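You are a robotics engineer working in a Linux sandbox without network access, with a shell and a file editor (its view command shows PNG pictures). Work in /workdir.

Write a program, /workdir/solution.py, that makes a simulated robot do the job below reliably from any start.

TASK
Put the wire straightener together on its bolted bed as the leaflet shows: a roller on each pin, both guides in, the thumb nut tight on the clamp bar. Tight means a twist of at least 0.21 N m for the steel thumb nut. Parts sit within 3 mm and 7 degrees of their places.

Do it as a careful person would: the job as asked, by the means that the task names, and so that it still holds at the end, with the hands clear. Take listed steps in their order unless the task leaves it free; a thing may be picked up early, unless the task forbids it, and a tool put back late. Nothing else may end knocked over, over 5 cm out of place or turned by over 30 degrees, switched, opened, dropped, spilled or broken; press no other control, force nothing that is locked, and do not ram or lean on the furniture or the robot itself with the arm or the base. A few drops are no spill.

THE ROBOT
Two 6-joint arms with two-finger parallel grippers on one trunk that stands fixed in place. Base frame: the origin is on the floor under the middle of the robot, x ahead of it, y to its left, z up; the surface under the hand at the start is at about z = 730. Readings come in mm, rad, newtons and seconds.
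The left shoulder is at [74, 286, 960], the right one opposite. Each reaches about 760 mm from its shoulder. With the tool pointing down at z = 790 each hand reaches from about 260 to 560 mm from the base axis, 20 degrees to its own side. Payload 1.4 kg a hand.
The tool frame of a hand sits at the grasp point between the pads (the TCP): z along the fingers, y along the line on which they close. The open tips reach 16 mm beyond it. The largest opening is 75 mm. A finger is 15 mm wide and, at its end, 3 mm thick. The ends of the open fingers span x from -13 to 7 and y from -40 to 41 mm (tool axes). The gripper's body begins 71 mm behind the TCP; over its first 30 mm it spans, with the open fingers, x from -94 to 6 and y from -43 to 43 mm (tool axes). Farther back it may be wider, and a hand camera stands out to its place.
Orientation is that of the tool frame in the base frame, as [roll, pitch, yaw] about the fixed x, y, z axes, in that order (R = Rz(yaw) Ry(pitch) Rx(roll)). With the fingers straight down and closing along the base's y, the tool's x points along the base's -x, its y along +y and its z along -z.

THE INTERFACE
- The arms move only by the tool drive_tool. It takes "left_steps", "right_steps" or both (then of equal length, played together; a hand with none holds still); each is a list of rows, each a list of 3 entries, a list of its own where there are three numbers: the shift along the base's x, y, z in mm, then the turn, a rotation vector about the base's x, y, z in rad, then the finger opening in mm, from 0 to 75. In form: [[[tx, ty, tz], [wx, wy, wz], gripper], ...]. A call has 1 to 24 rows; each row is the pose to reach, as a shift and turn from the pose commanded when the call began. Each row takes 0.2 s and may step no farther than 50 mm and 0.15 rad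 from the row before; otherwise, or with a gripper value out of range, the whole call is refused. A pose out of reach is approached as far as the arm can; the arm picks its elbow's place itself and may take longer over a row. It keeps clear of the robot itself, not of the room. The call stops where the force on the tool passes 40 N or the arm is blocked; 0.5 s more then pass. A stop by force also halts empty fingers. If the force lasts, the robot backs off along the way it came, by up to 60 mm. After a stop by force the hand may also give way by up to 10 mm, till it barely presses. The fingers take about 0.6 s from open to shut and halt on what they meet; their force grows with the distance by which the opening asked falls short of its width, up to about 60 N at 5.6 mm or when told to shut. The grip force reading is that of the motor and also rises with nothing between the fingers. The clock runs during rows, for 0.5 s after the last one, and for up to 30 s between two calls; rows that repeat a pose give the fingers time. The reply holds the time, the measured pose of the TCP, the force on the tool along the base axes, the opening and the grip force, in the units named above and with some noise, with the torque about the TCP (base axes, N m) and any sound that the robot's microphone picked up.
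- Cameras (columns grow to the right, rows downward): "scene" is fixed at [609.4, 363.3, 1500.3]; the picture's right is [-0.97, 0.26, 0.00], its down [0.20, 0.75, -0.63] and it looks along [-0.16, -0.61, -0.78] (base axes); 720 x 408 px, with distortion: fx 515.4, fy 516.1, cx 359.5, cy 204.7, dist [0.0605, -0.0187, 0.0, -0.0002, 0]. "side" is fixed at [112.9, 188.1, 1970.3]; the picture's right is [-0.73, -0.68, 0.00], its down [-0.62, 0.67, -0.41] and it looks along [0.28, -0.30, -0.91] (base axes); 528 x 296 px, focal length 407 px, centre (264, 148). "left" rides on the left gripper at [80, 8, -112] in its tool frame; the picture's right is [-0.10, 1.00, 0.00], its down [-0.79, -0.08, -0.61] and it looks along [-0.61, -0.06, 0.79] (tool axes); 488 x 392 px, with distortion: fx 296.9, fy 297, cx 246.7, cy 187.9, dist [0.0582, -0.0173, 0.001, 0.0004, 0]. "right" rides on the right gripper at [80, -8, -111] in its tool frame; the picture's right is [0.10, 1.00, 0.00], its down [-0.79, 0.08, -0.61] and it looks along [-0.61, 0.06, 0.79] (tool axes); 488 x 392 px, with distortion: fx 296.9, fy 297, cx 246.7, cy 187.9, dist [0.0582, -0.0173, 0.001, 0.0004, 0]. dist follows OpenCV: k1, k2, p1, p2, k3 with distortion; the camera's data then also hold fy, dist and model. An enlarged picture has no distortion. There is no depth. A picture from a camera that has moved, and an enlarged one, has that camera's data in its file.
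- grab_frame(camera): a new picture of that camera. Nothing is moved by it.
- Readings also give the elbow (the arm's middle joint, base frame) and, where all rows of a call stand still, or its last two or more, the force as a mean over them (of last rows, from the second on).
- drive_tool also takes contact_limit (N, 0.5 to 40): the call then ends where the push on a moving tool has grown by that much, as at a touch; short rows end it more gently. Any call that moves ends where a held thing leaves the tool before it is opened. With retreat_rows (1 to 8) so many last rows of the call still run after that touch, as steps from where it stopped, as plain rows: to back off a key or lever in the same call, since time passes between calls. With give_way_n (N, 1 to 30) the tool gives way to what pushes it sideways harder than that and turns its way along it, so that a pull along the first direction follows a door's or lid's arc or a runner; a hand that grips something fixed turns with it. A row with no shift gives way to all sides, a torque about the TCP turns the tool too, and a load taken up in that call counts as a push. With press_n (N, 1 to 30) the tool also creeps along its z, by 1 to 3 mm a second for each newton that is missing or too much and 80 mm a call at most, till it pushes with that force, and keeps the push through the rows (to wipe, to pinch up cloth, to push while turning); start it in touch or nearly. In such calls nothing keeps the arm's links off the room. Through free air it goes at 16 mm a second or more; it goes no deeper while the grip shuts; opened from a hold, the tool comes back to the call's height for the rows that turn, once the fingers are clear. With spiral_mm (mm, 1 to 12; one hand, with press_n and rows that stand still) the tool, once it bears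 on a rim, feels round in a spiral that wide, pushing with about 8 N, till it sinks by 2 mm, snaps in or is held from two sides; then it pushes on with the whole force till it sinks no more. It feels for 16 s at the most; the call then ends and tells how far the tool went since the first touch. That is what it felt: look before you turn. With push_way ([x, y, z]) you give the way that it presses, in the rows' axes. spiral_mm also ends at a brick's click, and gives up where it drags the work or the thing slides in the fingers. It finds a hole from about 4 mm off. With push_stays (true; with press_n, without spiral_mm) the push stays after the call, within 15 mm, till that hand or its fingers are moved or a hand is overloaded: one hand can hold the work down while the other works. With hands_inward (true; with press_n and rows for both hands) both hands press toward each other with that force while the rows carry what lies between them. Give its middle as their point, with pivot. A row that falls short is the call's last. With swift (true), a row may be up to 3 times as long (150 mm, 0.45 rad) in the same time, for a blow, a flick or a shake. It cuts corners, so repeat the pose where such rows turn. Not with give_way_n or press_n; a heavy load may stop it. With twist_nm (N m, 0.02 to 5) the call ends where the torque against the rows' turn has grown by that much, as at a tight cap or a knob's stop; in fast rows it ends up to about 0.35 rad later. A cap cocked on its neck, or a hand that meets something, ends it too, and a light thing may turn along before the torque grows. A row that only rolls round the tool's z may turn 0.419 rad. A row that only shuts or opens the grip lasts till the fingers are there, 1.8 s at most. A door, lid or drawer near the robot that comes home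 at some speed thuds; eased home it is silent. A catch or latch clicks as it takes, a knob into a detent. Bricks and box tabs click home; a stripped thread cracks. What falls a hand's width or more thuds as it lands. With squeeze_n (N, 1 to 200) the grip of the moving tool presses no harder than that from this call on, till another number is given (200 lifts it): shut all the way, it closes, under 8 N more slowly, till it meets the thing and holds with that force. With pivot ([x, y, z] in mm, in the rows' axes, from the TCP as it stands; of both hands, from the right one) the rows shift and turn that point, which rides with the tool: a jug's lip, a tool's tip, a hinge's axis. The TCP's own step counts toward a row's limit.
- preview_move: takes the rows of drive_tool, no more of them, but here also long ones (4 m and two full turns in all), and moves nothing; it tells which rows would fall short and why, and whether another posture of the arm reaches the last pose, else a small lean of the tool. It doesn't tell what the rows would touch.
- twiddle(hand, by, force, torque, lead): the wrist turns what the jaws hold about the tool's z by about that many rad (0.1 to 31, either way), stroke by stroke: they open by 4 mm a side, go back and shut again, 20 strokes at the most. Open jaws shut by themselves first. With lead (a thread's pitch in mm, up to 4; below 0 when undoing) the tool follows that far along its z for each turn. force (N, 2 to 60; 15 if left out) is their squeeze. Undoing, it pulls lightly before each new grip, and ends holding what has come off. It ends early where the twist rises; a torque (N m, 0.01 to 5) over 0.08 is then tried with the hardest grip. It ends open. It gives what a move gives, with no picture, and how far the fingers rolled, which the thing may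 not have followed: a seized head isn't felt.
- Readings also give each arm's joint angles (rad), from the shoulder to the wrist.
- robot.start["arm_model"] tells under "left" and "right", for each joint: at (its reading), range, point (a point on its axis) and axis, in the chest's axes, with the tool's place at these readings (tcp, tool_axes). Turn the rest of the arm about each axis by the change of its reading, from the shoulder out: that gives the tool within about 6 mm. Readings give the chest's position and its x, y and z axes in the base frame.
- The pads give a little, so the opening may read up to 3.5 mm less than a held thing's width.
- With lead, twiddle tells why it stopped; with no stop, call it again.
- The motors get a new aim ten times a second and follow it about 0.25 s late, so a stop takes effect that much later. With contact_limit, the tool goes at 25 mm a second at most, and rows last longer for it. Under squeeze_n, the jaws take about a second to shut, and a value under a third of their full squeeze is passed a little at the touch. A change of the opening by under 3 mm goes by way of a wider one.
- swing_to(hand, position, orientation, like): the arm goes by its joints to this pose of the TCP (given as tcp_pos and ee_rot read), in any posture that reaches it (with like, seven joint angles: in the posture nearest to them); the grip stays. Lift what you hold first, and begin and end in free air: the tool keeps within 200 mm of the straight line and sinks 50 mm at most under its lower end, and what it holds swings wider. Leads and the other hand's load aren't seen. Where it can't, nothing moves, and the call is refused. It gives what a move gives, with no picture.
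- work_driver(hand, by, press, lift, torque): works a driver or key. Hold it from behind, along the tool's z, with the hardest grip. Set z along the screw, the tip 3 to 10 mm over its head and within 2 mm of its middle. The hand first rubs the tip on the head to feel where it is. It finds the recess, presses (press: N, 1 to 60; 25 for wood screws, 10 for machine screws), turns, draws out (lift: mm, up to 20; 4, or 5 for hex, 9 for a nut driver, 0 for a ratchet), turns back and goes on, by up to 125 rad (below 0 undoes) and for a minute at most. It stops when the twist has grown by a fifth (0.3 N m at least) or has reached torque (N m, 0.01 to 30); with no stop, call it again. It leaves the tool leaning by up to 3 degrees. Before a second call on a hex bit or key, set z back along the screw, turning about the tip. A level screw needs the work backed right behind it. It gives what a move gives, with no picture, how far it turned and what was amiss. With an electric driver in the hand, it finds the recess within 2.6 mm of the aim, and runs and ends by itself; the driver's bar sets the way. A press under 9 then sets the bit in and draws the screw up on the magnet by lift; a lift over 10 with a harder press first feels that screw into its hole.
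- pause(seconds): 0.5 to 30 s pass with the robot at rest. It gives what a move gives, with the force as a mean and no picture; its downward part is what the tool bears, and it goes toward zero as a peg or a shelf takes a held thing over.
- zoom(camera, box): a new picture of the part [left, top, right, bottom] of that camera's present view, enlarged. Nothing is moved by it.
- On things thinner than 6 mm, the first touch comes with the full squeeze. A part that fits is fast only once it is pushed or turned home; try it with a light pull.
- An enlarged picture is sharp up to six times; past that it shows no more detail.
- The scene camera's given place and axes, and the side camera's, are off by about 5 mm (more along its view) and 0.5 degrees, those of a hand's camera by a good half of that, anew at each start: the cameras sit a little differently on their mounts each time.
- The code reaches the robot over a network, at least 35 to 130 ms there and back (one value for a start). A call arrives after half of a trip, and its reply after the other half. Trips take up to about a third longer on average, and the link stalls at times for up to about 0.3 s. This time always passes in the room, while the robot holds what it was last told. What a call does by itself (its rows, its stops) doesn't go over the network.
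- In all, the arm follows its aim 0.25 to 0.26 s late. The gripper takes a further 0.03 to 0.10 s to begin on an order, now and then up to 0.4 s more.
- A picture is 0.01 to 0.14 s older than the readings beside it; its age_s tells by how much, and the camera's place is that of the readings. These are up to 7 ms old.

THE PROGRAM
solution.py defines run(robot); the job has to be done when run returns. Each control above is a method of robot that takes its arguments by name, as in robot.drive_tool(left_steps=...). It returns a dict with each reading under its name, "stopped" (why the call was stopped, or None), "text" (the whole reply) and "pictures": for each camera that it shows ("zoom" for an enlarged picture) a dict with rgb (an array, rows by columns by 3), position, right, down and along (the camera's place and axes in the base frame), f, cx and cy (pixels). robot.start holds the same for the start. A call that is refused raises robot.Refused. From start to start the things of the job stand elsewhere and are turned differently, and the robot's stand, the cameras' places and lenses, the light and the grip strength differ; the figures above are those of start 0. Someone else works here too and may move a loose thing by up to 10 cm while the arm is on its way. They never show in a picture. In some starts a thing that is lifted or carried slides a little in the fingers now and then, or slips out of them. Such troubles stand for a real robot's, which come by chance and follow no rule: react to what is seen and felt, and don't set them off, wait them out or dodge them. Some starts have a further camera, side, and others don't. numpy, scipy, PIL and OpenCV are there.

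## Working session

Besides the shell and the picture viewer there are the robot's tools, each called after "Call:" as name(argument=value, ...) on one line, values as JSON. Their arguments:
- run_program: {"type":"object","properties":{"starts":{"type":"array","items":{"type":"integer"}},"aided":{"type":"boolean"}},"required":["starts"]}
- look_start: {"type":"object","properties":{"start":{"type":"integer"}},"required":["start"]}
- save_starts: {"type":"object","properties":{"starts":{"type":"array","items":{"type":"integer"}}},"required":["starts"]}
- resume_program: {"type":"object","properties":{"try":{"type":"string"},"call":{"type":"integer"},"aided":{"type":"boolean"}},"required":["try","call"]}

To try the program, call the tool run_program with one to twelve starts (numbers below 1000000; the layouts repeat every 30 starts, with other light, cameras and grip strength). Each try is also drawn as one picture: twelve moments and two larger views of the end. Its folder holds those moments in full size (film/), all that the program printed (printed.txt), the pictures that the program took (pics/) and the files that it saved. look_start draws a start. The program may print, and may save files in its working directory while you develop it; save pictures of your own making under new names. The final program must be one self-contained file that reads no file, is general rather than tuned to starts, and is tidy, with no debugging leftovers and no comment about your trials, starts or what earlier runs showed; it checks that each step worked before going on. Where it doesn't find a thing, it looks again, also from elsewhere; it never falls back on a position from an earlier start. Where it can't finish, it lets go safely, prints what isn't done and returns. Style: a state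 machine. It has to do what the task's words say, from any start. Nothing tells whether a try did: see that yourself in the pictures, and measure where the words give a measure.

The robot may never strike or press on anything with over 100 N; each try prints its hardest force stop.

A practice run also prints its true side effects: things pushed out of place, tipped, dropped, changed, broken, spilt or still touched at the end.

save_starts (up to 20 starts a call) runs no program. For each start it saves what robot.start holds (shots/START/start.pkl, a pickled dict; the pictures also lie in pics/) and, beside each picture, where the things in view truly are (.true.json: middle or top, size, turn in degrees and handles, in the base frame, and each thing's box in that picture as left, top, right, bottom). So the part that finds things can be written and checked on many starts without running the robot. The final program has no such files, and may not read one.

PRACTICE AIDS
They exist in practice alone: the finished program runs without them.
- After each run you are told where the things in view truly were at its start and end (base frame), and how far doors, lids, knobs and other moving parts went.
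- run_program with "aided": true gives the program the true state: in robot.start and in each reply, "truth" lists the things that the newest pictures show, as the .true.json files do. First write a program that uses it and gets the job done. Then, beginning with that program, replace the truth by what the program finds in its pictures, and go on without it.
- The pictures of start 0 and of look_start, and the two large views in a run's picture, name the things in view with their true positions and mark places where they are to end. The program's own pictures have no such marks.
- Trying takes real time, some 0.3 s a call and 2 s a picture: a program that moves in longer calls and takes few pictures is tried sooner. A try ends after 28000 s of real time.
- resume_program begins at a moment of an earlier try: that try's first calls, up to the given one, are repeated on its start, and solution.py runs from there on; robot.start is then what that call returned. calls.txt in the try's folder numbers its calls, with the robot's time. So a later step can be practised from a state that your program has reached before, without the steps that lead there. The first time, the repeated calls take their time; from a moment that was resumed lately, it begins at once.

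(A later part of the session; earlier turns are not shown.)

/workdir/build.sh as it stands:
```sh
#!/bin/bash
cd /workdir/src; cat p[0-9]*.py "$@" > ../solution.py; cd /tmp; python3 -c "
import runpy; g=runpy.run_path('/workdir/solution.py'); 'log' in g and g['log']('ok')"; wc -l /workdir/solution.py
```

```bash
cd /workdir && sed -n 421,800p src/p7*.py; cat src/debug.py
```

```text
        """Tells the ends of a fallen guide apart by its hole, which lies nearer the top."""
        guide = next(thing for thing in self.loose if thing.top_unknown)
        arm = self.nearest_arm(guide.at)
        self.plan = Plan(arm=arm, thing=guide)
        outward = np.arctan2(*(guide.at - arm.shoulder[:3, 3])[1::-1])
        flat = abs(guide.pose[2, 0]) > 0.7
        azimuth = 0 if flat else np.clip(wrap(yaw_of(guide.pose) - outward, np.pi) / DEG, -70, 70)
        for tilt in (5, 15) if flat else (25, 15):
            self.overlook(arm, guide.at, azimuth, tilt, distance=55)
            lead = hole_lead(self.sight_thing(arm, guide, 14), guide.pose)
            if abs(lead) > 0.04:
                guide.pose = guide.pose @ about(X, np.pi * (lead < 0))
                guide.top_unknown = False
                return State.CHOOSE
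        raise Setback("the guide's hole does not show")

    def choose(self):
        """Picks the next step: for a part, an arm and a grip, and if need be a stopover."""
        seat = self.next_seat
        if seat is None:
            return State.INSPECT
        if seat.thing:
            self.plan = Plan(arm=self.plan.arm, thing=seat.thing, seat=seat)
            return State.TIGHTEN if seat.checked else State.CHECK
        self.leads = [lead for lead in self.leads if self.missing([lead.kind])
                      and not any(overlap(lead, thing) for thing in self.loose)]
        things = [thing for thing in self.loose if thing.kind is seat.kind]
        if self.leads:
            return State.CONFIRM
        if not things:
            return State.SEARCH
        if any(thing.top_unknown for thing in things):
            return State.FIND_TOP
        in_the_way = [thing for thing in things if on_bed(thing.at)]
        plans = self.plans_for(in_the_way, seat) or self.plans_for(things, seat)
        if not plans or self.setbacks[seat] > MOST_SETBACKS:
            raise Setback(f"no {seat.kind.name} can be brought to its place")
        self.plan = min(plans, key=lambda plan: plan.cost + 0.7 * (plan.arm is not self.plan.arm))
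        self.setbacks[seat] += self.plan.seat is not seat
        return State.APPROACH

    def plans_for(self, things, seat):
        """The ways to bring one of these things to a seat: straight, or else by a stopover."""
        pairs = [(thing, self.obstacles(thing)) for thing in things]
        plans = [best_plan(pick_choices([arm], thing, solids), thing, seat, solids)
                 for thing, solids in pairs if upright(thing.pose) for arm in self.arms]
        for thing, solids in pairs if not any(plan.arm for plan in plans) else ():
            choices = (pick_choices(self.arms, thing, solids, rough=upright(thing.pose))
                       or pick_choices(self.arms, thing, solids, rough=True))
            plans.append(stopover_plan(choices, self.arms, thing, seat, solids, self.room))
        return [plan for plan in plans if plan.arm]

    # ---- the states: taking a part

    def approach(self):
        """Brings the hand over the part and finds the part with the hand's camera."""
        arm, thing = self.plan.arm, self.plan.thing
        tool = thing.pose @ self.plan.grip
        back = (CARRY_HEIGHT - apply(tool, FINGERTIP)[:, 2].min()) / -tool[2, 2]
        back *= 1 if tool[2, 0] < 0.2 else 0.5
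        self.bring(arm, tool @ shift(0, 0, -back), self.plan.width + PICK_ROOM)
        before = thing.pose
        self.sight_thing(arm, thing, 14)
        change = between(before, thing.pose)
        if norm(change[:2]) > 8 or norm(change[3:]) > 12 * DEG:
            self.setbacks[self.next_seat] += 0.3
            thing.pose = shift(0, 0, -change[2]) @ thing.pose
            return State.CHOOSE
        return State.GRASP

    def grasp(self):
        """Looks again from just above the part, takes it and lifts it."""
        arm, thing, grip = self.plan.arm, self.plan.thing, self.plan.grip
        bite = thing.corners[:, 2].max() - apply(thing.pose @ grip, FINGERTIP)[:, 2].min()
        arm.glide(shift(0, 0, bite + 6) @ thing.pose @ grip, 20)
        self.sight_thing(arm, thing, 5)
        tool = thing.pose @ grip
        arm.settle(shift(0, 0, bite + 2) @ tool, apply(tool, PINCH), 1.8)
        arm.settle(tool, apply(tool, PINCH), 1.3, 8, 2)
        if apply(arm.tool, PINCH)[2] > apply(tool, PINCH)[2] + 5:
            raise Setback(f"the hand does not get down to the {thing.kind.name}")
        self.hold = inv(arm.tool) @ thing.pose
        self.hold = shift(0, -self.hold[1, 3], 0) @ self.hold
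        arm.set_fingers(0, squeeze_n=60)
        if not self.holding(arm):
            raise Setback(f"the fingers missed the {thing.kind.name}")
        self.loose.remove(thing)
        arm.load = apply(self.hold, thing.kind.corners)
        if thing.kind is PIN:
            arm.glide(shift(0, 0, 18) @ tool, 5, 0, False)
        arm.glide(arm.clear(tool, self.room), 20, 0)
        return State.CARRY

    def carry(self):
        """Takes the part over its seat or its stopover."""
        arm, seat = self.plan.arm, self.plan.seat
        if not self.holding(arm):
            raise Setback(f"the {seat.kind.name} slipped out")
        if seat.kind is NUT and seat in self.seats:
            self.plan.goal = self.plan.goal @ about(Z, self.sweep(arm, self.plan.goal, self.plan.grip)[1])
        arm.travel(self.goal_tool(0), self.room)
        if seat not in self.seats:
            return State.SET_DOWN
        self.sight_bed(arm)
        self.probe = Search({BLOCK: (0.7, 6), ROLLER: 0.6}.get(seat.kind, 1.2))
        return State.INSERT

    def set_down(self):
        """Sets the part down on the table, to take it again with another grip."""
        arm, thing = self.plan.arm, self.plan.thing
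        self.sight_hold(arm)
        if self.hold_changed():
            return self.replan(None)
        arm.glide(self.goal_tool(-8), 20)
        arm.trace([self.goal_tool(-8), self.goal_tool(3)])
        thing.pose = self.plan.seat.pose
        self.loose.append(thing)
        self.let_go(arm, self.plan.width + 2 * RELEASE_ROOM, thing.kind.bite + 6)
        return State.CHOOSE if self.setbacks[self.next_seat] <= MOST_SETBACKS else State.FINISH

    # ---- the states: fitting a part

    def insert(self):
        """Lines the part up above its seat and tries whether it goes in."""
        arm, seat = self.plan.arm, self.plan.seat
        self.sight_hold(arm)
        if self.hold_changed():
            arm.glide(arm.clear(arm.tool, self.room), 20)
            return self.replan(seat)
        arm.glide(self.goal_tool(-13), 12)
        view = self.sight_bed(arm)
        if seat.host:
            self.sight_host(view, seat)
        if arm.links_for(self.goal_tool(0))[1] > LONGEST_SPAN:
            raise Setback(f"the {seat.kind.name}'s place is out of this hand's reach")
        aim = self.probe.aim
        arm.glide(self.goal_tool(-8, aim), 4)
        arm.glide(self.goal_tool(-3, aim), 4)
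        arm.trace([self.goal_tool(-3, aim), self.goal_tool(7.5, aim)])
        depth, landing = self.sight_depth(arm)
        if depth > 2.5:
            return {BAR: State.LOWER_BAR, NUT: State.THREAD}.get(seat.kind, State.LOWER)
        self.probe.missed(landing)
        arm.glide(self.goal_tool(-14, aim), 8)
        if self.probe.misses >= MOST_MISSES:
            raise Setback(f"the {seat.kind.name} does not go in")
        return State.INSERT

    def lower(self):
        """Takes the part on down."""
        arm = self.plan.arm
        aside = self.eased_aside(arm)
        arm.trace([self.goal_tool(7, aside), self.goal_tool(self.plan.seat.depth + 2.5, aside)], 3)
        return State.RELEASE

    def lower_bar(self):
        """Takes the bar down the stud, and turns it a little where it comes to rest on a lug."""
        arm = self.plan.arm
        aside, stud = self.eased_aside(arm), self.plan.seat.mouth

        def turned(angle, depth):
            return motion(np.r_[0, 0, 0, Z * angle * DEG], stud) @ self.goal_tool(depth, aside)

        last = turned(0, 7)
        for angle in (0, 2.5, -2.5, 5, -5):
            arm.trace([last, turned(angle, 17), turned(angle, 26.5)], 3)
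            last = turned(angle, 26.5)
            if self.sight_depth(arm)[0] > 21.3:
                arm.trace([last, turned(0, 27.5)])
                return State.RELEASE
        raise Setback("the clamp bar does not go between the lugs")

    def thread(self):
        """Starts the nut on the stud's thread."""
        arm = self.plan.arm
        grip = inv(self.hold)
        pose = self.goal_tool(8.5, self.eased_aside(arm)) @ self.hold
        arm.trace([arm.tool, pose @ grip])
        self.swing(arm, pose, grip, 0, self.sweep(arm, pose, grip)[0], shut=True)
        return State.RELEASE

    def release(self):
        """Lets go of the part in its seat and draws the hand back."""
        seat, thing = self.plan.seat, self.plan.thing
        if not self.holding(self.plan.arm):
            raise Setback(f"the {seat.kind.name} slipped out")
        seat.thing, thing.pose = thing, seat.place
        self.let_go(self.plan.arm, self.plan.width + RELEASE_ROOM, seat.kind.bite + 4)
        return State.CHECK

    def check(self):
        """Looks whether the part sits in its place."""
        arm, seat, thing = self.plan.arm, self.plan.seat, self.plan.seat.thing
        found = self.examine(arm, seat)
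        off = between(seat.place, found.pose)
        if seated(seat, found):
            if seat.kind is NUT:
                thing.pose = shift(STUD, found.pose[2, 3])
            seat.checked = True
            for each in self.arms:
                each.shunned = []
            return State.CHOOSE
        if found.support > 0.4 and seat.kind is BLOCK and abs(off[0]) < 2 and off[2] < 8 \
                and self.setbacks[seat] < MOST_SETBACKS:
            self.setbacks[seat] += 0.5
            thing.pose = found.pose
            return State.SHOVE
        seat.thing = None
        if found.support < 0.5:
            raise Setback(f"the {seat.kind.name} is not in its place")
        self.note_setback()
        thing.pose = found.pose
        self.loose.append(thing)
        return State.CHOOSE

    def shove(self):
        """With shut fingers, pushes the block off the end guide on which one end of it rests."""
        seat, block = self.plan.seat, self.plan.seat.thing
        downhill = Y * np.sign(block.pose[1, 2])
        tools = facing(*np.array(list(itertools.product(AZIMUTHS, TILTS))).T)
        fingers = np.einsum("nij,pj->npi", tools[:, :3, :3], hand_points(0))
        fingers[..., 2] -= fingers[..., 2].min(1, keepdims=True)
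        lead = (fingers @ downhill).max(1, where=fingers[..., 2] < 12, initial=-99)
        tools[:, :3, 3] = seat.pose[:3, 3] - downhill * (BLOCK.size[0] / 2 + lead[:, None])
        tools[:, 0, 3] -= tools[:, 0, :3] @ FINGERTIP[:2].mean(0)
        tools[:, 2, 3] = END_GUIDE_TOP + 4.5 - (tools[:, 2, :3] @ FINGERTIP.T).min(1)
        starts, ends = shift(downhill * (block.at @ downhill - 9)) @ tools, shift(downhill * 11) @ tools
        costs = np.array([effort(arm, starts, 0, self.obstacles(), 20) + strain(arm, ends)
                          + 2 * (arm is not self.plan.arm) for arm in self.arms])
        if np.isinf(costs.min()):
            raise Setback("the slide block rests on an end guide")
        which, best = np.unravel_index(costs.argmin(), costs.shape)
        arm, start, end = self.arms[which], starts[best], ends[best]
        self.plan.arm = arm
        self.bring(arm, start, 0.0)
        arm.glide(shift(0, 0, 22) @ start)
        self.sight_bed(arm)
        arm.settle(start, apply(start, PINCH), 1.5, 6, 2)
        arm.trace([start, end])
        arm.trace([end, shift(downhill * -8) @ tools[best]], 4)
        block.pose = seat.place
        self.let_go(arm, 0, 15)
        arm.set_fingers(75)
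        return State.CHECK

    # ---- the states: the thumb nut

    def sweep(self, arm, pose, grip):
        """The least and the most that the nut can be turned from a pose with one grip on it."""
        turns = np.arange(-140, 141, 5) * DEG
        solids = self.obstacles(next(seat.thing for seat in self.seats if seat.kind is NUT))
        cost = effort(arm, pose @ about(Z, turns) @ grip, NUT_OPENING + 3, solids, 8)
        blocked, best = np.r_[-1, np.flatnonzero(cost > 7), len(turns)], cost.argmin()
        if cost[best] > 7:
            return 0.0, 0.0
        return turns[blocked[blocked < best].max() + 1], turns[blocked[blocked > best].min() - 1]

    def swing(self, arm, pose, grip, start, end, shut):
        """Takes the hand round the stud from one turn to another; if shut, down the thread too.
        Gives the twist with which the nut bears against that."""
        turns = start + (end - start) * eased(rows_needed(np.r_[0, 0, 0, 0, 0, end - start], 1, 0.14))
        arm.follow([shift(0, 0, shut * THREAD_PITCH * (turn - start) / (2 * np.pi))
                    @ pose @ about(Z, turn) @ grip for turn in turns], 2 if shut else 1, not shut)
        force = self.room.base[:3, :3] @ arm.reply[arm.side + "_wrist_force"]
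        return arm.reply[arm.side + "_moment"][2] + np.cross(arm.tool[:3, 3] - pose[:3, 3], force)[2] / 1000

    def widest_sweep(self, seat):
        """The arm and the grip that turn the nut the farthest in a stroke, and that stroke."""
        found = []
        tools = next(grips(Thing(NUT, seat.pose)))[1][:len(TILTS)]
        for arm, tool, tilt in ((arm, *pair) for arm in self.arms for pair in zip(tools, TILTS)):
            grip = about(Z, np.arctan2(*(seat.mouth - arm.shoulder[:3, 3])[1::-1])) @ inv(seat.pose) @ tool
            low, high = self.sweep(arm, seat.pose, grip)
            found.append((high - low - 2 * abs(tilt) + 30 * DEG * (arm is self.plan.arm), arm, grip, low, high))
        return max(found, key=lambda sweep: sweep[0] if sweep[4] > sweep[3] else -np.inf)[1:]

    def tighten(self):
        """Runs the nut down stroke by stroke, and at the end by short steps until it is tight."""
        seat = self.next_seat
        nut = seat.thing
        arm, grip, low, high = self.widest_sweep(seat)
        self.plan = Plan(0, arm, NUT.size[0], grip, seat.pose, nut, seat)
        self.bring(arm, nut.pose @ about(Z, high) @ grip, NUT_OPENING)
        arm.glide(shift(0, 0, 16) @ nut.pose @ about(Z, high) @ grip)
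        self.sight_bed(arm)
        arm.settle(nut.pose @ about(Z, high) @ grip, nut.at, 2)
        drop, twists, rise = THREAD_PITCH * (high - low) / (2 * np.pi), [0.08], 0
        for stroke in range(int(14 / max(drop, 0.1))):
            if stroke % 3 == 0:
                self.sight_nut(arm, nut, 1 if stroke == 0 else 0.5)
            left = nut.at[2] - seat.pose[2, 3] - drop
            arm.set_fingers(0, squeeze_n=50)
            if not self.holding(arm):
                raise Setback("the fingers missed the thumb nut")
            steps = int((high - low) / (28 * DEG)) + 1 if left < 0.8 or rise > 0.15 else 1
            turns = np.linspace(high, low, steps + 1)
            for start, end in zip(turns, turns[1:]):
                twist = self.swing(arm, nut.pose, grip, start, end, shut=True)
                last, rise = rise, twist - min(np.median(twists), 0.15)
                twists.append(twist)
                nut.pose = shift(0, 0, THREAD_PITCH * (end - start) / (2 * np.pi)) @ nut.pose
                if left < 2.5 and (rise > NUT_TWIST or min(last, rise) > NUT_HELD_TWIST):
                    self.tight, nut.pose = True, seat.pose
                    self.let_go(arm, NUT_OPENING, NUT.bite + 4)
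                    return State.CHOOSE
            arm.set_fingers(NUT_OPENING)
            self.swing(arm, nut.pose, grip, low, high, shut=False)
        raise Setback("the thumb nut does not get tight")

    def sight_nut(self, arm, nut, trust):
        """Measures how far down the stud the nut is."""
        self.sight_bed(arm)
        view = self.hand_view(arm, nut.corners + 3 * Z).behind(self.solids(nut))
        found = fit(view, NUT.shape, nut.pose, spread(1.5, 2, 1, 1), (8, 5, 3, 2, 1.4, 1))
        if found.support > 0.5:
            nut.pose = shift(STUD, nut.at[2] + trust * (found.pose[2, 3] - nut.at[2]))

    # ---- the states: ending

    def inspect(self):
        """Looks over the finished straightener; its topmost parts vouch for those beneath."""
        arm = self.plan.arm
        self.overlook(arm, RAIL_TOP * Z, 0)
        for seat in self.seats:
            if seat.kind in (ROLLER, GUIDE) and not seated(seat, self.examine(arm, seat)):
                seat.checked = False
                return State.CHOOSE
        return State.FINISH

    def recover(self):
        """Gets the hand clear after a setback: with its part to a stopover, or else empty."""
        arm, setbacks = self.plan.arm, self.setbacks[self.next_seat]
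        if setbacks > MOST_SETBACKS + 4 or setbacks > MOST_SETBACKS and not (arm and len(arm.load)):
            return State.FINISH
        if self.room is None:
            return State.LOCATE
        if min(len(each.sightings) for each in self.arms) < 3:
            return State.CALIBRATE
        if arm and len(arm.load) and self.holding(arm):
            arm.glide(arm.clear(arm.tool, self.room), 12)
            return self.replan(None)
        self.loose = [thing for thing in self.loose if thing is not self.plan.thing]
        if arm and arm.parked is None:
            if len(arm.load):
                self.plan.thing.pose = arm.tool @ self.hold
            self.let_go(arm, arm.opening or arm.gap + RELEASE_ROOM, 10)
        return State.SURVEY

    def finish(self):
        """Tells what is not done, and takes the hands clear."""
        for seat in self.seats:
            if not seat.checked:
                print(f"Not done: a {seat.kind.name} is not in its place.")
        if not self.tight:
            print("Not done: the thumb nut is not tight.")
        for arm in self.arms if self.room else ():
            if arm.parked is None:
                self.let_go(arm, arm.opening or arm.gap + RELEASE_ROOM, 10)
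                self.park(arm, arm.rests[-1])
        return State.DONE


def seated(seat, found):
    """Whether a fit has a part in its seat. The nut may still be up on its thread."""
    off = between(seat.place, found.pose)
    aside, height = (3.5, 11) if seat.kind is NUT else (2.8, 2.6)
    return (found.support > 0.42 and found.shown > 0.3 and norm(off[:2]) < aside
            and -2.8 < off[2] < height and norm(off[3:5]) < 2.5 * DEG)


def run(robot):
    Job(robot).work()


# ---- dev only
import os, pickle, time, traceback
np.set_printoptions(precision=1, suppress=True, linewidth=200)
_L = open('log.txt', 'w', buffering=1); _REC = []; _S = dict(n=0, t=0, truth=[], job=None, pic=None)
_print = print
def log(*a): _print(f"{_S['n']:4d} {_S['t']:6.1f}", *a, file=_L)
def _tw(t): return f"[{t[0]:.1f} {t[1]:.1f} {t[2]:.1f} | {t[3]/DEG:.1f} {t[4]/DEG:.1f} {t[5]/DEG:.1f}]"
def _pp(T): return f"({T[0,3]:.1f} {T[1,3]:.1f} {T[2,3]:.1f} yaw {yaw_of(T)/DEG:.0f} lean {np.arccos(min(1,abs(T[2,2])))/DEG:.1f})"
class _Robot:
    def __init__(s, r): s._r = r; s.start = r.start; s.Refused = r.Refused
    def __getattr__(s, name):
        def call(**k):
            r = getattr(s._r, name)(**k); _S['n'] += 1; _S['t'] = r.get('time_s', _S['t'])
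            if r.get('truth'): _S['truth'] = r['truth']
            if r.get('pictures'): _S['pic'] = _S['n'] + 1
            if r.get('stopped'): log('  STOPPED', r['stopped'])
            for l in r['text'].split('\n'):
                if any(w in l.lower() for w in ('reach', 'would meet', 'sound', 'heard', 'thud', 'click', 'crack', 'felt', 'fell')): log('  TEXT', l[:300])
            _S['text'] = r['text']
            return r
        return call
def _slim(v):
    v = copy.copy(v); v.soft = None; v.rgb = None; return v.__dict__ | dict(screens=[(s.corners, s.planes) for s in v.screens])
def _name(shape): return next((k for k, v in globals().items() if getattr(v, 'shape', None) is shape), 'BED' if shape is BED else 'other')
_depth = [0]
def _wrapfit():
    global fit, locate, find_camera
    f0, l0, c0 = fit, locate, find_camera
    def fit(view, shape, guess, doubt, *a, **k):
        r = f0(view, shape, guess, doubt, *a, **k)
        if not _depth[0] and _S['job'] and _S['state'] != 'survey':
            log('  fit', _name(shape), f'pic {_S["pic"]} sup {r.support:.2f} shown {r.shown:.2f}', _tw(between(guess, r.pose)), 'sd', _tw(np.minimum(r.doubt, 99)))
            _REC.append(dict(pic=_S['pic'], view=_slim(view), shape=_name(shape), guess=guess, pose=r.pose, doubt=doubt, args=(a, k), support=r.support))
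        return r
    def locate(view, kind, poses, *a, **k):
        _depth[0] += 1; r = l0(view, kind, poses, *a, **k); _depth[0] -= 1
        if _S['state'] != 'survey':
            log('  locate', kind.name, f'pic {_S["pic"]} score {r.score:.2f}', _tw(between(poses[len(poses) // 2], r.pose)), _pp(r.pose))
            _REC.append(dict(pic=_S['pic'], view=_slim(view), shape=_name(kind.shape), guess=poses[len(poses) // 2], pose=r.pose, support=r.score))
        return r
    def find_camera(view, doubt, wide=False):
        before = view.pose; _depth[0] += 1; r = c0(view, doubt, wide); _depth[0] -= 1
        log('  camera', f'pic {_S["pic"]} wide {wide} sup {r.support:.2f} shown {r.shown:.2f}', _tw(twist_of(inv(r.pose), apply(before, (0, 0, 135)))), 'sd', _tw(np.minimum(r.doubt, 99)))
        _REC.append(dict(pic=_S['pic'], view=_slim(view), shape='BED', guess=np.eye(4), pose=np.eye(4), before=before, support=r.support))
        return r
_wrapfit()
def _wrapmove(name):
    f0 = getattr(Arm, name)
    def f(self, goal, *a, **k):
        r = f0(self, goal, *a, **k)
        if name == 'travel': goal = self.clear(goal, *a, **k)
        log('  ' + name, self.side[0], _pp(goal), 'miss', _tw(twist_of(self.tool @ inv(goal), apply(goal, PINCH))), 'F', np.array(self.reply[self.side + '_wrist_force']), 'gap', self.gap)
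        return r
    setattr(Arm, name, f)
for _n in ('travel', 'glide'): _wrapmove(_n)
def _wrapfingers():
    f0 = Arm.set_fingers
    def f(self, opening, **k):
        t = self.tool; r = f0(self, opening, **k)
        log('  fingers', opening, '->', self.gap, self.reply[self.side + '_grasp_force'], 'N, hand moved', _tw(between(t, self.tool))); return r
    Arm.set_fingers = f
_wrapfingers()
def _true(job, kinds=None):
    out = []
    for t in _S['truth']:
        if kinds is None or kinds.split()[-1] in t['name']:
            out.append(f"{t['name'].split()[-1]} {apply(job.room.base, t['centre'])} yaw {t['yaw'] + yaw_of(job.room.base) / DEG:.0f} tilt {t['tilt']}")
    return out
def _truth(job, name, at=None):
    near = [t for t in _S['truth'] if name.split()[-1] in t['name']]
    near = sorted(near, key=lambda t: norm(apply(job.room.base, t['centre'])[:2] - (job.plan.arm.tool[:2, 3] if at is None else at)))[:1]
    return [f"truth {apply(job.room.base, t['centre'])} yaw {t['yaw'] + yaw_of(job.room.base) / DEG:.0f} tilt {t['tilt']}" for t in near]
def _wrapjob():
    d0, s0, w0, h0 = Job.sight_depth, Job.sight_seat, Job.swing, Job.sight_hold
    def sight_depth(self, arm):
        r = d0(self, arm); k = self.plan.seat.kind; P = arm.tool @ self.hold
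        log('  DEPTH', k.name.split()[-1], f'try {self.probe.misses} aim', self.probe.aim, f'seen {r[0]:.1f}', r[1], f'kin {self.plan.seat.rim + k.size[2] / 2 - P[2, 3]:.1f}', *_truth(self, k.name)); return r
    def sight_seat(self, view, seat):
        _depth[0] += 1; r = s0(self, view, seat); _depth[0] -= 1
        log('  SEAT', seat.kind.name.split()[-1], f'pic {_S["pic"]} sup {r.support:.2f} shown {r.shown:.2f}', _tw(between(seat.place, r.pose)), f'ev {r.evidence:.0f}', seated(seat, r), *_truth(self, seat.kind.name, seat.place[:2, 3]))
        _REC.append(dict(pic=_S['pic'], view=_slim(view.behind(BED.solids + self.solids(seat.thing))), shape=_name(seat.kind.shape), guess=seat.place, pose=r.pose, support=r.support)); return r
    def swing(self, arm, pose, grip, a, b, shut):
        r = w0(self, arm, pose, grip, a, b, shut)
        if shut: log('  NUT', f'{a / DEG:.0f}..{b / DEG:.0f} z {pose[2, 3]:.1f} Mz {r:.2f}', _tw(twist_of(arm.tool @ inv(pose @ about(Z, b) @ grip), pose[:3, 3])), 'gap', arm.gap, *_truth(self, 'nut'))
        return r
    def sight_hold(self, arm):
        global fit
        f1, got, before = fit, [], self.hold
        def fit(view, *a, **k): r = f1(view, *a, **k); got.append((r, view)); return r
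        _depth[0] += 1
        try: h0(self, arm)
        finally: fit = f1; _depth[0] -= 1
        log('  HOLD', self.plan.thing.kind.name.split()[-1], f'pic {_S["pic"]} sups', ' '.join(f'{r.support:.2f}/{r.evidence:.0f}' for r, _ in got), 'change', _tw(between(before, self.hold)), 'now', _pp(arm.tool @ self.hold), *_truth(self, self.plan.thing.kind.name))
        _REC.append(dict(pic=_S['pic'], view=_slim(got[0][1]), shape=_name(self.plan.thing.kind.shape), guess=before, pose=self.hold, support=got[0][0].support, hold=True))
    Job.sight_depth, Job.sight_seat, Job.swing, Job.sight_hold = sight_depth, sight_seat, swing, sight_hold
_wrapjob()
def _wrapmore():
    global hole_lead
    h0 = hole_lead
    def hole_lead(view, pose):
        r = h0(view, pose); log('  HOLE', f'pic {_S["pic"]} lead {r:.3f}', pose[:3, 2]); return r
_wrapmore()
def _wrapboth():
    global in_both
    b0 = in_both
    def in_both(views, kind, poses, doubt):
        _depth[0] += 1; st = _S['state']; _S['state'] = 'survey'; r = b0(views, kind, poses, doubt); _depth[0] -= 1; _S['state'] = st
        log('  BOTH', kind.name.split()[-1], f'z {poses[0][2, 3]:.0f} axis z {poses[0][2, 2]:.2f} x {poses[0][2, 0]:.0f} -> {r.score:.2f}', _pp(r.pose))
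        _REC.append(dict(pic=_S['pic'], view=_slim(views[1]), other=_slim(views[0]), shape=_name(kind.shape), guess=poses[0], pose=r.pose, support=r.score)); return r
_wrapboth()
def _short(t): return f'{t.kind.name.split()[-1][:3]}{"" if t.pose[2, 2] > .99 else "~"} {t.at[0]:.0f},{t.at[1]:.0f},{t.at[2]:.0f} {t.score:.2f};'
def run(robot):
    robot = _Robot(robot); _S['state'] = 'survey'; t0 = time.process_time()
    job = _S['job'] = Job(robot)
    if 'prepare' in globals(): prepare(job)
    state = State.LOCATE
    try:
        while state is not State.DONE:
            if _S['t'] > globals().get('CAP', 1700) and state is not State.FINISH: log('CAP'); print('time cap'); state = State.FINISH
            _S['state'] = 'survey' if state in (State.LOCATE, State.SEARCH) else state.name.lower(); log(state.name, f'cpu {time.process_time() - t0:.0f}')
            plan, count = job.plan, len(job.loose); new = job.step(state)
            if new is State.RECOVER: log('  SETBACK', _S.get('said'), *(_truth(job, plan.thing.kind.name) if plan.thing else []))
            if state in (State.SURVEY, State.SEARCH): log('  leads', *map(_short, job.leads), 'missing', *[k.name for k in job.missing(PARTS)])
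            if state is State.SURVEY: log('  things', *map(_short, job.loose))
            if state is State.CONFIRM: log('  CONFIRMED', *[_short(t) + ' '.join(_truth(job, t.kind.name, t.at[:2])) for t in job.loose[count:]])
            if job.plan is not plan and job.plan.grip is not None:
                p = job.plan; log('  PLAN', p.thing.kind.name, p.arm.side, f'cost {p.cost:.1f} width {p.width:.0f} pick', _pp(p.thing.pose @ p.grip), 'place', _pp(p.goal @ p.grip), 'seat' if p.seat in job.seats else 'STOPOVER')
            if state in (State.APPROACH,) and _S['truth']: log('  ', *_truth(job, job.plan.thing.kind.name))
            if state is State.CALIBRATE: [log('  ERRORS', a.side, a.errors[:6] / DEG, a.errors[6:9]) for a in job.arms]
            if state is State.INSPECT: pickle.dump([(s.kind.name, s.place, s.thing and s.thing.pose) for s in job.seats], open('seats.pkl', 'wb'))
            state = new
    except Exception:
        log(traceback.format_exc()); print(traceback.format_exc()[-600:])
    pickle.dump(_REC, open('rec.pkl', 'wb')); log('END', f'cpu {time.process_time() - t0:.0f}')
def print(*a): _S['said'] = ' '.join(map(str, a)); _print(*a)
```

```bash
cd /workdir && ./build.sh debug.py && cat dev/fallen_plan.py | head -60; (OMP_NUM_THREADS=1 timeout 1500 python3 dev/fallen_plan.py 0,4,9 1 > /tmp/fp.txt 2>&1 &)
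```

```text
2421 /workdir/solution.py
import sys;sys.path.insert(0,'/workdir/dev')
from plan import *
rng=np.random.default_rng(int(sys.argv[2]) if len(sys.argv)>2 else 0)
CASES=[(BAR,1),(NUT,1),(NUT,2),(PIN,1),(ROLLER,1),(GUIDE,1),(GUIDE,2)]
for s in map(int,sys.argv[1].split(',')):
  for kind,r in CASES:
    job=world(s)
    last=[x for x in job.seats if x.kind is kind][-1]
    for seat in job.seats:
        if seat is last:break
        t=next(t for t in job.loose if t.kind is seat.kind);job.loose.remove(t);seat.thing=t;t.pose=seat.pose;seat.checked=True
    t=next(t for t in job.loose if t.kind is kind);home=t.at.copy()
    for _ in range(200):
        t.pose=shift(home[:2]+rng.normal(0,35,2),0)@about(Z,rng.uniform(0,6.28))@kind.rests[r]
        if min(sol.distance(t.corners).min() for sol in job.obstacles(t))>2 and job.room.on_table(t.at,20):break
    out=[f'{t.at[0]:.0f},{t.at[1]:.0f}']
    for step in range(6):
        t0=time.time()
        try:job.choose()
        except Setback as e:out.append('FAIL');break
        p=job.plan;T=lambda M:round(np.arcsin(np.clip(M[2,0],-1,1))/-DEG)
        out.append(f'[{p.arm.side[0]} w{p.width:.0f} {T(p.thing.pose@p.grip)}>{T(p.goal@p.grip)} {"SEAT" if p.seat is last else "up" if upright(p.seat.pose) else "lie"} /{p.cost:.0f} {time.time()-t0:.0f}s]')
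        if p.seat is last:break
        t.pose=p.seat.pose
    print(s,kind.name.split()[-1],r,*out,flush=True)
```

Call:
run_program(starts=[3,6,9], aided=true)

```text
start 3: the program ran to its end; ended at 830 s after 520 calls; force stops 0; side effects: none; picture: runs/027_start3/film.png
truly, at the start (base frame, mm): slide block middle [490.0, 196.0, 738.0], turned 35.0 degrees; axle pin middle [401.0, -220.0, 763.0], turned -93.0 degrees; grooved roller middle [431.0, 57.0, 737.0], turned -86.0 degrees; axle pin middle [439.0, -222.0, 763.0], turned -93.0 degrees; grooved roller middle [425.0, -154.0, 737.0], turned -127.0 degrees; axle pin middle [476.0, -224.0, 763.0], turned -93.0 degrees; grooved roller middle [532.0, -350.0, 737.0], turned 98.0 degrees; axle pin middle [514.0, -226.0, 763.0], turned -93.0 degrees; grooved roller middle [306.0, -259.0, 737.0], turned 4.0 degrees; axle pin middle [552.0, -228.0, 763.0], turned -93.0 degrees; grooved roller middle [403.0, -7.0, 737.0], turned -56.0 degrees; wire guide middle [600.0, -278.0, 748.0], turned -119.0 degrees; wire guide middle [326.0, 8.0, 748.0], turned 48.0 degrees; clamp bar middle [235.0, -166.0, 736.0], turned 4.0 degrees; steel thumb nut middle [267.0, -74.0, 737.0], turned 90.0 degrees; pin rack middle [476.0, -224.0, 743.0], turned -93.0 degrees
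truly, at the end (base frame, mm): slide block middle [523.0, -20.0, 748.0], turned -90.0 degrees; axle pin middle [484.0, -72.0, 761.0], turned -119.0 degrees; grooved roller middle [431.0, 57.0, 737.0], turned -86.0 degrees; axle pin middle [513.0, -47.0, 761.0], turned -70.0 degrees; grooved roller middle [425.0, -154.0, 737.0], turned -127.0 degrees; axle pin middle [513.0, 6.0, 761.0], turned -61.0 degrees; grooved roller middle [532.0, -350.0, 737.0], turned 98.0 degrees; axle pin middle [499.0, -61.0, 761.0], turned -15.0 degrees; grooved roller middle [306.0, -259.0, 737.0], turned 4.0 degrees; axle pin middle [484.0, -20.0, 761.0], turned -71.0 degrees; grooved roller middle [403.0, -7.0, 737.0], turned -56.0 degrees; wire guide middle [600.0, -278.0, 748.0], turned -119.0 degrees; wire guide middle [326.0, 8.0, 748.0], turned 48.0 degrees; clamp bar middle [559.0, -19.0, 762.0], turned 87.0 degrees; steel thumb nut middle [558.0, -20.0, 775.0], turned 134.0 degrees; copper reel middle [390.0, 295.0, 740.0], turned -90.0 degrees
truly, parts that move: brown reel box inner wall turns from 90 (shut) to 0 (open) degrees: -0 at the start, -0 to -0 on the way, -0 at the end
Setback in CHECK: the pin is not in its place
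Setback in CHOOSE: no pin can be brought to its place
Setback in CHOOSE: no pin can be brought to its place
Setback in CHOOSE: no pin can be brought to its place
Setback in CHOOSE: no pin can be brought to its place
Setback in CHOOSE: no pin can be brought to its place
Setback in CHOOSE: no pin can be brought to its place
Setback in CHOOSE: no pin can be brought to its place
Setback in CHOOSE: no pin can be brought to its place
Setback in CHOOSE: no pin can be brought to its place
Not done: a pin is not in its place.
Not done: a roller is not in its place.
Not done: a roller is not in its place.
Not done: a roller is not in its place.
Not done: a roller is not in its place.
Not done: a roller is not in its place.
Not done: a guide is not in its place.
Not done: a guide is not in its place.

start 6: the program ran to its end; ended at 1198 s after 693 calls; force stops 12, the hardest at 47 N; side effects: none; picture: runs/027_start6/film.png
truly, at the start (base frame, mm): slide block middle [645.0, 238.0, 738.0], turned -123.0 degrees; axle pin middle [434.0, -195.0, 763.0], turned -110.0 degrees; grooved roller middle [677.0, -251.0, 737.0], turned -66.0 degrees; axle pin middle [470.0, -209.0, 763.0], turned -110.0 degrees; grooved roller middle [684.0, -105.0, 737.0], turned 180.0 degrees; axle pin middle [506.0, -222.0, 763.0], turned -110.0 degrees; grooved roller middle [364.0, -250.0, 737.0], turned 56.0 degrees; axle pin middle [541.0, -235.0, 763.0], turned -110.0 degrees; grooved roller middle [508.0, -314.0, 737.0], turned 7.0 degrees; axle pin middle [577.0, -248.0, 763.0], turned -110.0 degrees; grooved roller middle [309.0, -366.0, 737.0], turned -101.0 degrees; wire guide middle [696.0, 14.0, 748.0], turned 78.0 degrees; wire guide middle [429.0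, 6.0, 748.0], turned 118.0 degrees; clamp bar middle [351.0, 41.0, 736.0], turned 51.0 degrees; steel thumb nut middle [330.0, -128.0, 737.0], turned -146.0 degrees; pin rack middle [506.0, -222.0, 743.0], turned -110.0 degrees
truly, at the end (base frame, mm): slide block middle [573.0, -21.0, 748.0], turned -90.0 degrees; axle pin middle [564.0, 6.0, 761.0], turned -81.0 degrees; grooved roller middle [533.0, -72.0, 763.0], turned -38.0 degrees; axle pin middle [534.0, -20.0, 761.0], turned -89.0 degrees; grooved roller middle [533.0, 31.0, 763.0], turned 175.0 degrees; axle pin middle [564.0, -46.0, 761.0], turned -82.0 degrees; grooved roller middle [563.0, -46.0, 763.0], turned 79.0 degrees; axle pin middle [534.0, 31.0, 761.0], turned -83.0 degrees; grooved roller middle [564.0, 6.0, 763.0], turned 34.0 degrees; axle pin middle [534.0, -72.0, 761.0], turned -88.0 degrees; grooved roller middle [534.0, -20.0, 763.0], turned -6.0 degrees; wire guide middle [712.0, 2.0, 738.0], turned 90.0 degrees; wire guide middle [548.0, -119.0, 758.0], turned 90.0 degrees; clamp bar middle [608.0, -20.0, 762.0], turned 91.0 degrees; steel thumb nut middle [608.0, -20.0, 775.0], turned -159.0 degrees; pin rack middle [505.0, -222.0, 743.0], turned -110.0 degrees
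truly, parts that move: brown reel box inner wall turns from 90 (shut) to 0 (open) degrees: -0 at the start, -0 to -0 on the way, -0 at the end; brown reel box right front ear turns from 90 (shut) to 0 (open) degrees: -0 at the start, -0 to -0 on the way, -0 at the end
Setback in TIGHTEN: the fingers missed the thumb nut
Setback in GRASP: the right arm falls short
Setback in CARRY: stopped in row 19 (right hand): the held thing left the tool; the commanded pose is now the measured one
Setback in SET_DOWN: stopped in row 8 (left hand): the force on the tool passed its limit at 46 N (the readings are from after the stop); the commanded pose is now the measured one
Setback in SET_DOWN: stopped in row 8 (left hand): the force on the tool passed its limit at 45 N (the readings are from after the stop); the commanded pose is now the measured one
Setback in SET_DOWN: stopped in row 7 (left hand): the force on the tool passed its limit at 44 N (the readings are from after the stop); the commanded pose is now the measured one
Setback in SET_DOWN: stopped in row 7 (left hand): the force on the tool passed its limit at 47 N (the readings are from after the stop); the commanded pose is now the measured one
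Setback in SET_DOWN: stopped in row 7 (left hand): the force on the tool passed its limit at 45 N (the readings are from after the stop); the commanded pose is now the measured one
Setback in SET_DOWN: stopped in row 7 (left hand): the force on the tool passed its limit at 46 N (the readings are from after the stop); the commanded pose is now the measured one
Setback in SET_DOWN: stopped in row 8 (left hand): the force on the tool passed its limit at 44 N (the readings are from after the stop); the commanded pose is now the measured one
Setback in SET_DOWN: stopped in row 7 (left hand): the force on the tool passed its limit at 47 N (the readings are from after the stop); the commanded pose is now the measured one
Setback in SET_DOWN: stopped in row 7 (left hand): the force on the tool passed its limit at 47 N (the readings are from after the stop); the commanded pose is now the measured one
Setback in SET_DOWN: stopped in row 7 (left hand): the force on the tool passed its limit at 45 N (the readings are from after the stop); the commanded pose is now the measured one
Setback in SET_DOWN: stopped in row 8 (left hand): the force on the tool passed its limit at 44 N (the readings are from after the stop); the commanded pose is now the measured one
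Setback in SET_DOWN: stopped in row 7 (left hand): the force on the tool passed its limit at 46 N (the readings are from after the stop); the commanded pose is now the measured one
Not done: a guide is not in its place.

start 9: the program ran to its end; ended at 1717 s after 870 calls; force stops 1, the hardest at 40 N; side effects: none; picture: runs/027_start9/film.png
truly, at the start (base frame, mm): slide block middle [267.0, 68.0, 738.0], turned -158.0 degrees; axle pin middle [438.0, 26.0, 763.0], turned -43.0 degrees; grooved roller middle [648.0, -26.0, 737.0], turned -38.0 degrees; axle pin middle [464.0, 53.0, 763.0], turned -43.0 degrees; grooved roller middle [523.0, 19.0, 737.0], turned 55.0 degrees; axle pin middle [490.0, 81.0, 763.0], turned -43.0 degrees; grooved roller middle [684.0, 72.0, 737.0], turned -122.0 degrees; axle pin middle [516.0, 109.0, 763.0], turned -43.0 degrees; grooved roller middle [489.0, -45.0, 737.0], turned 82.0 degrees; axle pin middle [542.0, 136.0, 763.0], turned -43.0 degrees; grooved roller middle [312.0, -14.0, 737.0], turned 118.0 degrees; wire guide middle [399.0, 115.0, 748.0], turned -115.0 degrees; wire guide middle [621.0, 102.0, 748.0], turned 109.0 degrees; clamp bar middle [586.0, -67.0, 736.0], turned -173.0 degrees; steel thumb nut middle [270.0, 237.0, 737.0], turned -95.0 degrees; pin rack middle [490.0, 81.0, 743.0], turned -43.0 degrees
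truly, at the end (base frame, mm): slide block middle [418.0, 250.0, 748.0], turned -45.0 degrees; axle pin middle [394.0, 262.0, 761.0], turned -4.0 degrees; grooved roller middle [428.0, 185.0, 763.0], turned -10.0 degrees; axle pin middle [430.0, 225.0, 761.0], turned -21.0 degrees; grooved roller middle [431.0, 225.0, 763.0], turned 85.0 degrees; axle pin middle [392.0, 222.0, 761.0], turned -23.0 degrees; grooved roller middle [684.0, 72.0, 737.0], turned -122.0 degrees; axle pin middle [428.0, 185.0, 761.0], turned -34.0 degrees; grooved roller middle [392.0, 222.0, 763.0], turned 92.0 degrees; axle pin middle [354.0, 259.0, 761.0], turned -25.0 degrees; grooved roller middle [394.0, 262.0, 763.0], turned 168.0 degrees; wire guide middle [399.0, 115.0, 748.0], turned -115.0 degrees; wire guide middle [621.0, 102.0, 748.0], turned 109.0 degrees; clamp bar middle [445.0, 275.0, 762.0], turned 135.0 degrees; steel thumb nut middle [444.0, 275.0, 775.0], turned 35.0 degrees; green reel middle [173.0, 449.0, 740.0], turned -45.0 degrees
truly, parts that move: brown reel box right lid wing turns from 90 (shut) to 0 (open) degrees: 0 at the start, 0 to 0 on the way, 0 at the end
Setback in APPROACH: stopped in row 20 (left hand): the force on the tool passed its limit at 40 N (the readings are from after the stop); the commanded pose is now the measured one
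Setback in SEARCH: the left arm falls short
Setback in SEARCH: the left arm falls short
Setback in SEARCH: the left arm falls short
Setback in SEARCH: the left arm falls short
time cap
Not done: a roller is not in its place.
Not done: a guide is not in its place.
Not done: a guide is not in its place.
```

```bash
cd /workdir; cat /tmp/fp.txt; grep -n "SETBACK\|PLAN\|SEAT" runs/027_start3/log.txt | cut -c1-220 | head -60
```

```text
0 bar 1 87,-133 [r w12 25>25 lie /38 2s] [r w50 55>-35 up /25 5s] [r w22 30>30 SEAT /2 0s]
0 nut 1 39,-217 [r w15 15>15 lie /21 8s] [r w29 -40>50 up /9 19s] [r w29 30>30 SEAT /1 0s]
0 nut 2 66,-228 [r w29 20>20 lie /61 24s] [r w29 10>10 lie /61 46s] [r w29 10>10 lie /61 62s] [r w29 10>10 lie /61 43s] [r w29 10>10 lie /61 46s] [r w29 10>10 lie /61 49s]
0 pin 1 7,-206 [r w42 5>15 lie /21 6s] [r w10 -35>55 up /8 19s] [r w10 20>20 SEAT /0 0s]
0 roller 1 -86,-309 [r w32 10>10 lie /21 13s] [l w32 -40>50 up /8 30s] [l w32 15>15 SEAT /0 1s]
0 guide 1 108,71 [l w36 35>35 lie /37 3s] [l w10 -35>55 up /7 3s] [l w10 10>10 SEAT /0 0s]
0 guide 2 85,104 [l w36 25>25 lie /24 3s] [l w16 -35>55 up /8 4s] [l w16 10>10 SEAT /1 0s]
4 bar 1 -232,28 [r w12 10>10 lie /35 4s] [l w50 55>-35 up /25 5s] [r w22 25>25 SEAT /1 0s]
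4 nut 1 123,-252 [r w29 25>25 lie /26 5s] [l w29 -40>50 up /8 22s] [r w29 25>25 SEAT /0 0s]
4 nut 2 54,-228 [r w29 15>15 lie /61 29s] [r w29 50>-40 lie /46 47s] [r w29 -40>50 up /9 31s] [r w29 25>25 SEAT /0 0s]
4 pin 1 -5,-214 [r w10 15>15 lie /21 13s] [l w10 -35>55 up /8 24s] [l w10 20>20 SEAT /0 0s]
4 roller 1 -12,-277 [r w14 10>10 lie /21 12s] [r w32 -40>50 up /8 32s] [r w32 15>15 SEAT /0 1s]
4 guide 1 -138,-329 [r w10 10>10 lie /20 4s] [l w10 -35>55 up /8 3s] [l w10 15>15 SEAT /0 0s]
4 guide 2 -163,-345 [r w36 15>15 lie /21 3s] [r w16 -35>55 up /9 3s] [l w10 15>15 SEAT /0 0s]
9 bar 1 -146,-343 [r w50 25>25 lie /37 2s] [l w50 55>-35 up /26 3s] [l w22 10>10 SEAT /1 0s]
9 nut 1 -156,146 [l w29 -15>-15 lie /23 3s] [l w29 -40>50 up /8 7s] [l w29 10>10 SEAT /0 0s]
9 nut 2 -119,113 [l w29 -35>55 lie /28 30s] [l w29 -40>50 up /8 13s] [l w29 10>10 SEAT /0 0s]
9 pin 1 58,-211 [l w42 25>5 lie /22 5s] [l w10 -35>55 up /8 14s] [l w10 10>10 SEAT /0 0s]
9 roller 1 -275,-133 [r w32 -40>50 up /9 20s] [l w32 10>10 SEAT /0 0s]
9 guide 1 57,-227 [l w10 25>25 lie /26 1s] [l w10 -35>55 up /8 2s] [l w10 10>10 SEAT /0 0s]
9 guide 2 39,-271 [l w16 40>40 lie /39 2s] [r w16 -35>55 up /9 2s] [l w10 10>10 SEAT /0 0s]
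33:  33   55.1   PLAN slide block left cost 4.8 width 44 pick (-33.3 214.0 27.9 yaw -145 lean 30.0) place (2.9 3.5 45.8 yaw 90 lean 30.0) seat
74:  67  110.9   SEAT block pic 68 sup 0.69 shown 0.69 [0.2 1.0 1.0 | 0.4 0.9 -0.4] ev 34 True truth [ 2.9 -6.5 18. ] yaw -90 tilt 0
76:  67  110.9   PLAN clamp bar left cost 2.5 width 22 pick (-285.8 -142.5 20.3 yaw 94 lean 35.0) place (33.6 -0.0 48.4 yaw 180 lean 35.0) seat
108:  92  143.6   SEAT bar pic 93 sup 0.71 shown 0.91 [0.9 -0.1 0.2 | -0.0 0.2 0.1] ev 26 True truth [38.9 -6.4 32. ] yaw 90 tilt 0
110:  92  143.6   PLAN thumb nut left cost 1.0 width 29 pick (-254.9 -52.4 21.3 yaw 110 lean 30.0) place (34.9 1.8 72.3 yaw 150 lean 30.1) seat
141: 116  177.8   SEAT nut pic 117 sup 0.75 shown 1.00 [-0.2 0.4 7.5 | 0.0 -0.0 0.0] ev 26 True truth [37.9 -6.4 53. ] yaw 91 tilt 0
235: 228  462.9   PLAN thumb nut left cost 0.0 width 30 pick (34.3 2.3 60.1 yaw 148 lean 35.0) place (34.3 2.3 60.1 yaw 148 lean 35.0) seat
237: 228  462.9   PLAN pin right cost 0.3 width 10 pick (-45.5 -205.0 56.9 yaw -170 lean 20.0) place (-8.5 24.9 57.4 yaw -137 lean 20.1) seat
271: 255  505.5   SEAT pin pic 256 sup 0.60 shown 0.69 [0.3 -0.0 -0.2 | 0.0 0.0 -0.0] ev 7 True truth [-7.1 19.5 31. ] yaw -61 tilt 0
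273: 255  505.5   PLAN pin right cost 0.1 width 10 pick (-82.6 -202.6 56.7 yaw -170 lean 15.0) place (-8.0 -26.4 57.3 yaw -147 lean 15.0) seat
305: 279  538.1   SEAT pin pic 280 sup 0.59 shown 0.70 [0.5 -0.1 0.6 | -0.0 0.0 0.0] ev 6 True truth [ -7.  -32.5  31. ] yaw -69 tilt 0
307: 279  538.1   PLAN pin right cost 0.1 width 10 pick (31.3 -209.3 56.6 yaw -170 lean 15.0) place (-37.2 -0.4 57.3 yaw -147 lean 15.0) seat
338: 303  571.6   SEAT pin pic 304 sup 0.56 shown 0.70 [0.2 0.1 0.4 | 0.0 0.0 0.0] ev 6 True truth [-36.1  -6.6  31. ] yaw -71 tilt 0
340: 303  571.6   PLAN pin right cost 0.1 width 10 pick (-5.8 -206.9 56.4 yaw -170 lean 10.0) place (-36.4 -51.9 57.0 yaw -147 lean 10.1) seat
389: 343  620.1   SEAT pin pic 344 sup 0.35 shown 1.00 [0.2 0.8 15.9 | -0.2 -0.2 0.0] ev -1 False truth [-25.  -49.5  35. ] yaw -56 tilt 67
392: 346  623.3   SEAT pin pic 347 sup 0.13 shown 0.72 [-0.0 -0.2 5.0 | -0.0 0.0 0.0] ev -6 False truth [-25.  -49.5  35. ] yaw -56 tilt 67
395: 349  627.5   SEAT pin pic 350 sup 0.13 shown 0.67 [-0.2 0.2 1.0 | -0.0 -0.0 -0.0] ev -6 False truth [-25.  -49.5  35. ] yaw -56 tilt 67
396: 349  627.5   SETBACK Setback in CHECK: the pin is not in its place truth [-25.  -49.5  35. ] yaw -56 tilt 67
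431: 369  678.9   PLAN pin right cost 0.2 width 10 pick (-119.6 -200.1 56.5 yaw -150 lean 10.0) place (-36.3 -51.9 57.0 yaw -177 lean 9.9) seat
544: 467  794.0   SEAT pin pic 468 sup 0.59 shown 0.70 [-0.6 0.3 0.6 | 0.0 -0.0 -0.0] ev 7 True truth [-36.  -58.6  31. ] yaw -119 tilt 0
546: 467  794.0   SETBACK Setback in CHOOSE: no pin can be brought to its place truth [-36.  -58.6  31. ] yaw -119 tilt 0
557: 478  807.1   SETBACK Setback in CHOOSE: no pin can be brought to its place truth [-36.  -58.6  31. ] yaw -119 tilt 0
563: 484  807.1   SETBACK Setback in CHOOSE: no pin can be brought to its place truth [-36.  -58.6  31. ] yaw -119 tilt 0
569: 490  807.1   SETBACK Setback in CHOOSE: no pin can be brought to its place truth [-36.  -58.6  31. ] yaw -119 tilt 0
575: 496  807.1   SETBACK Setback in CHOOSE: no pin can be brought to its place truth [-36.  -58.6  31. ] yaw -119 tilt 0
581: 502  807.1   SETBACK Setback in CHOOSE: no pin can be brought to its place truth [-36.  -58.6  31. ] yaw -119 tilt 0
587: 508  807.1   SETBACK Setback in CHOOSE: no pin can be brought to its place truth [-36.  -58.6  31. ] yaw -119 tilt 0
593: 514  807.1   SETBACK Setback in CHOOSE: no pin can be brought to its place truth [-36.  -58.6  31. ] yaw -119 tilt 0
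599: 520  807.1   SETBACK Setback in CHOOSE: no pin can be brought to its place truth [-36.  -58.6  31. ] yaw -119 tilt 0
```

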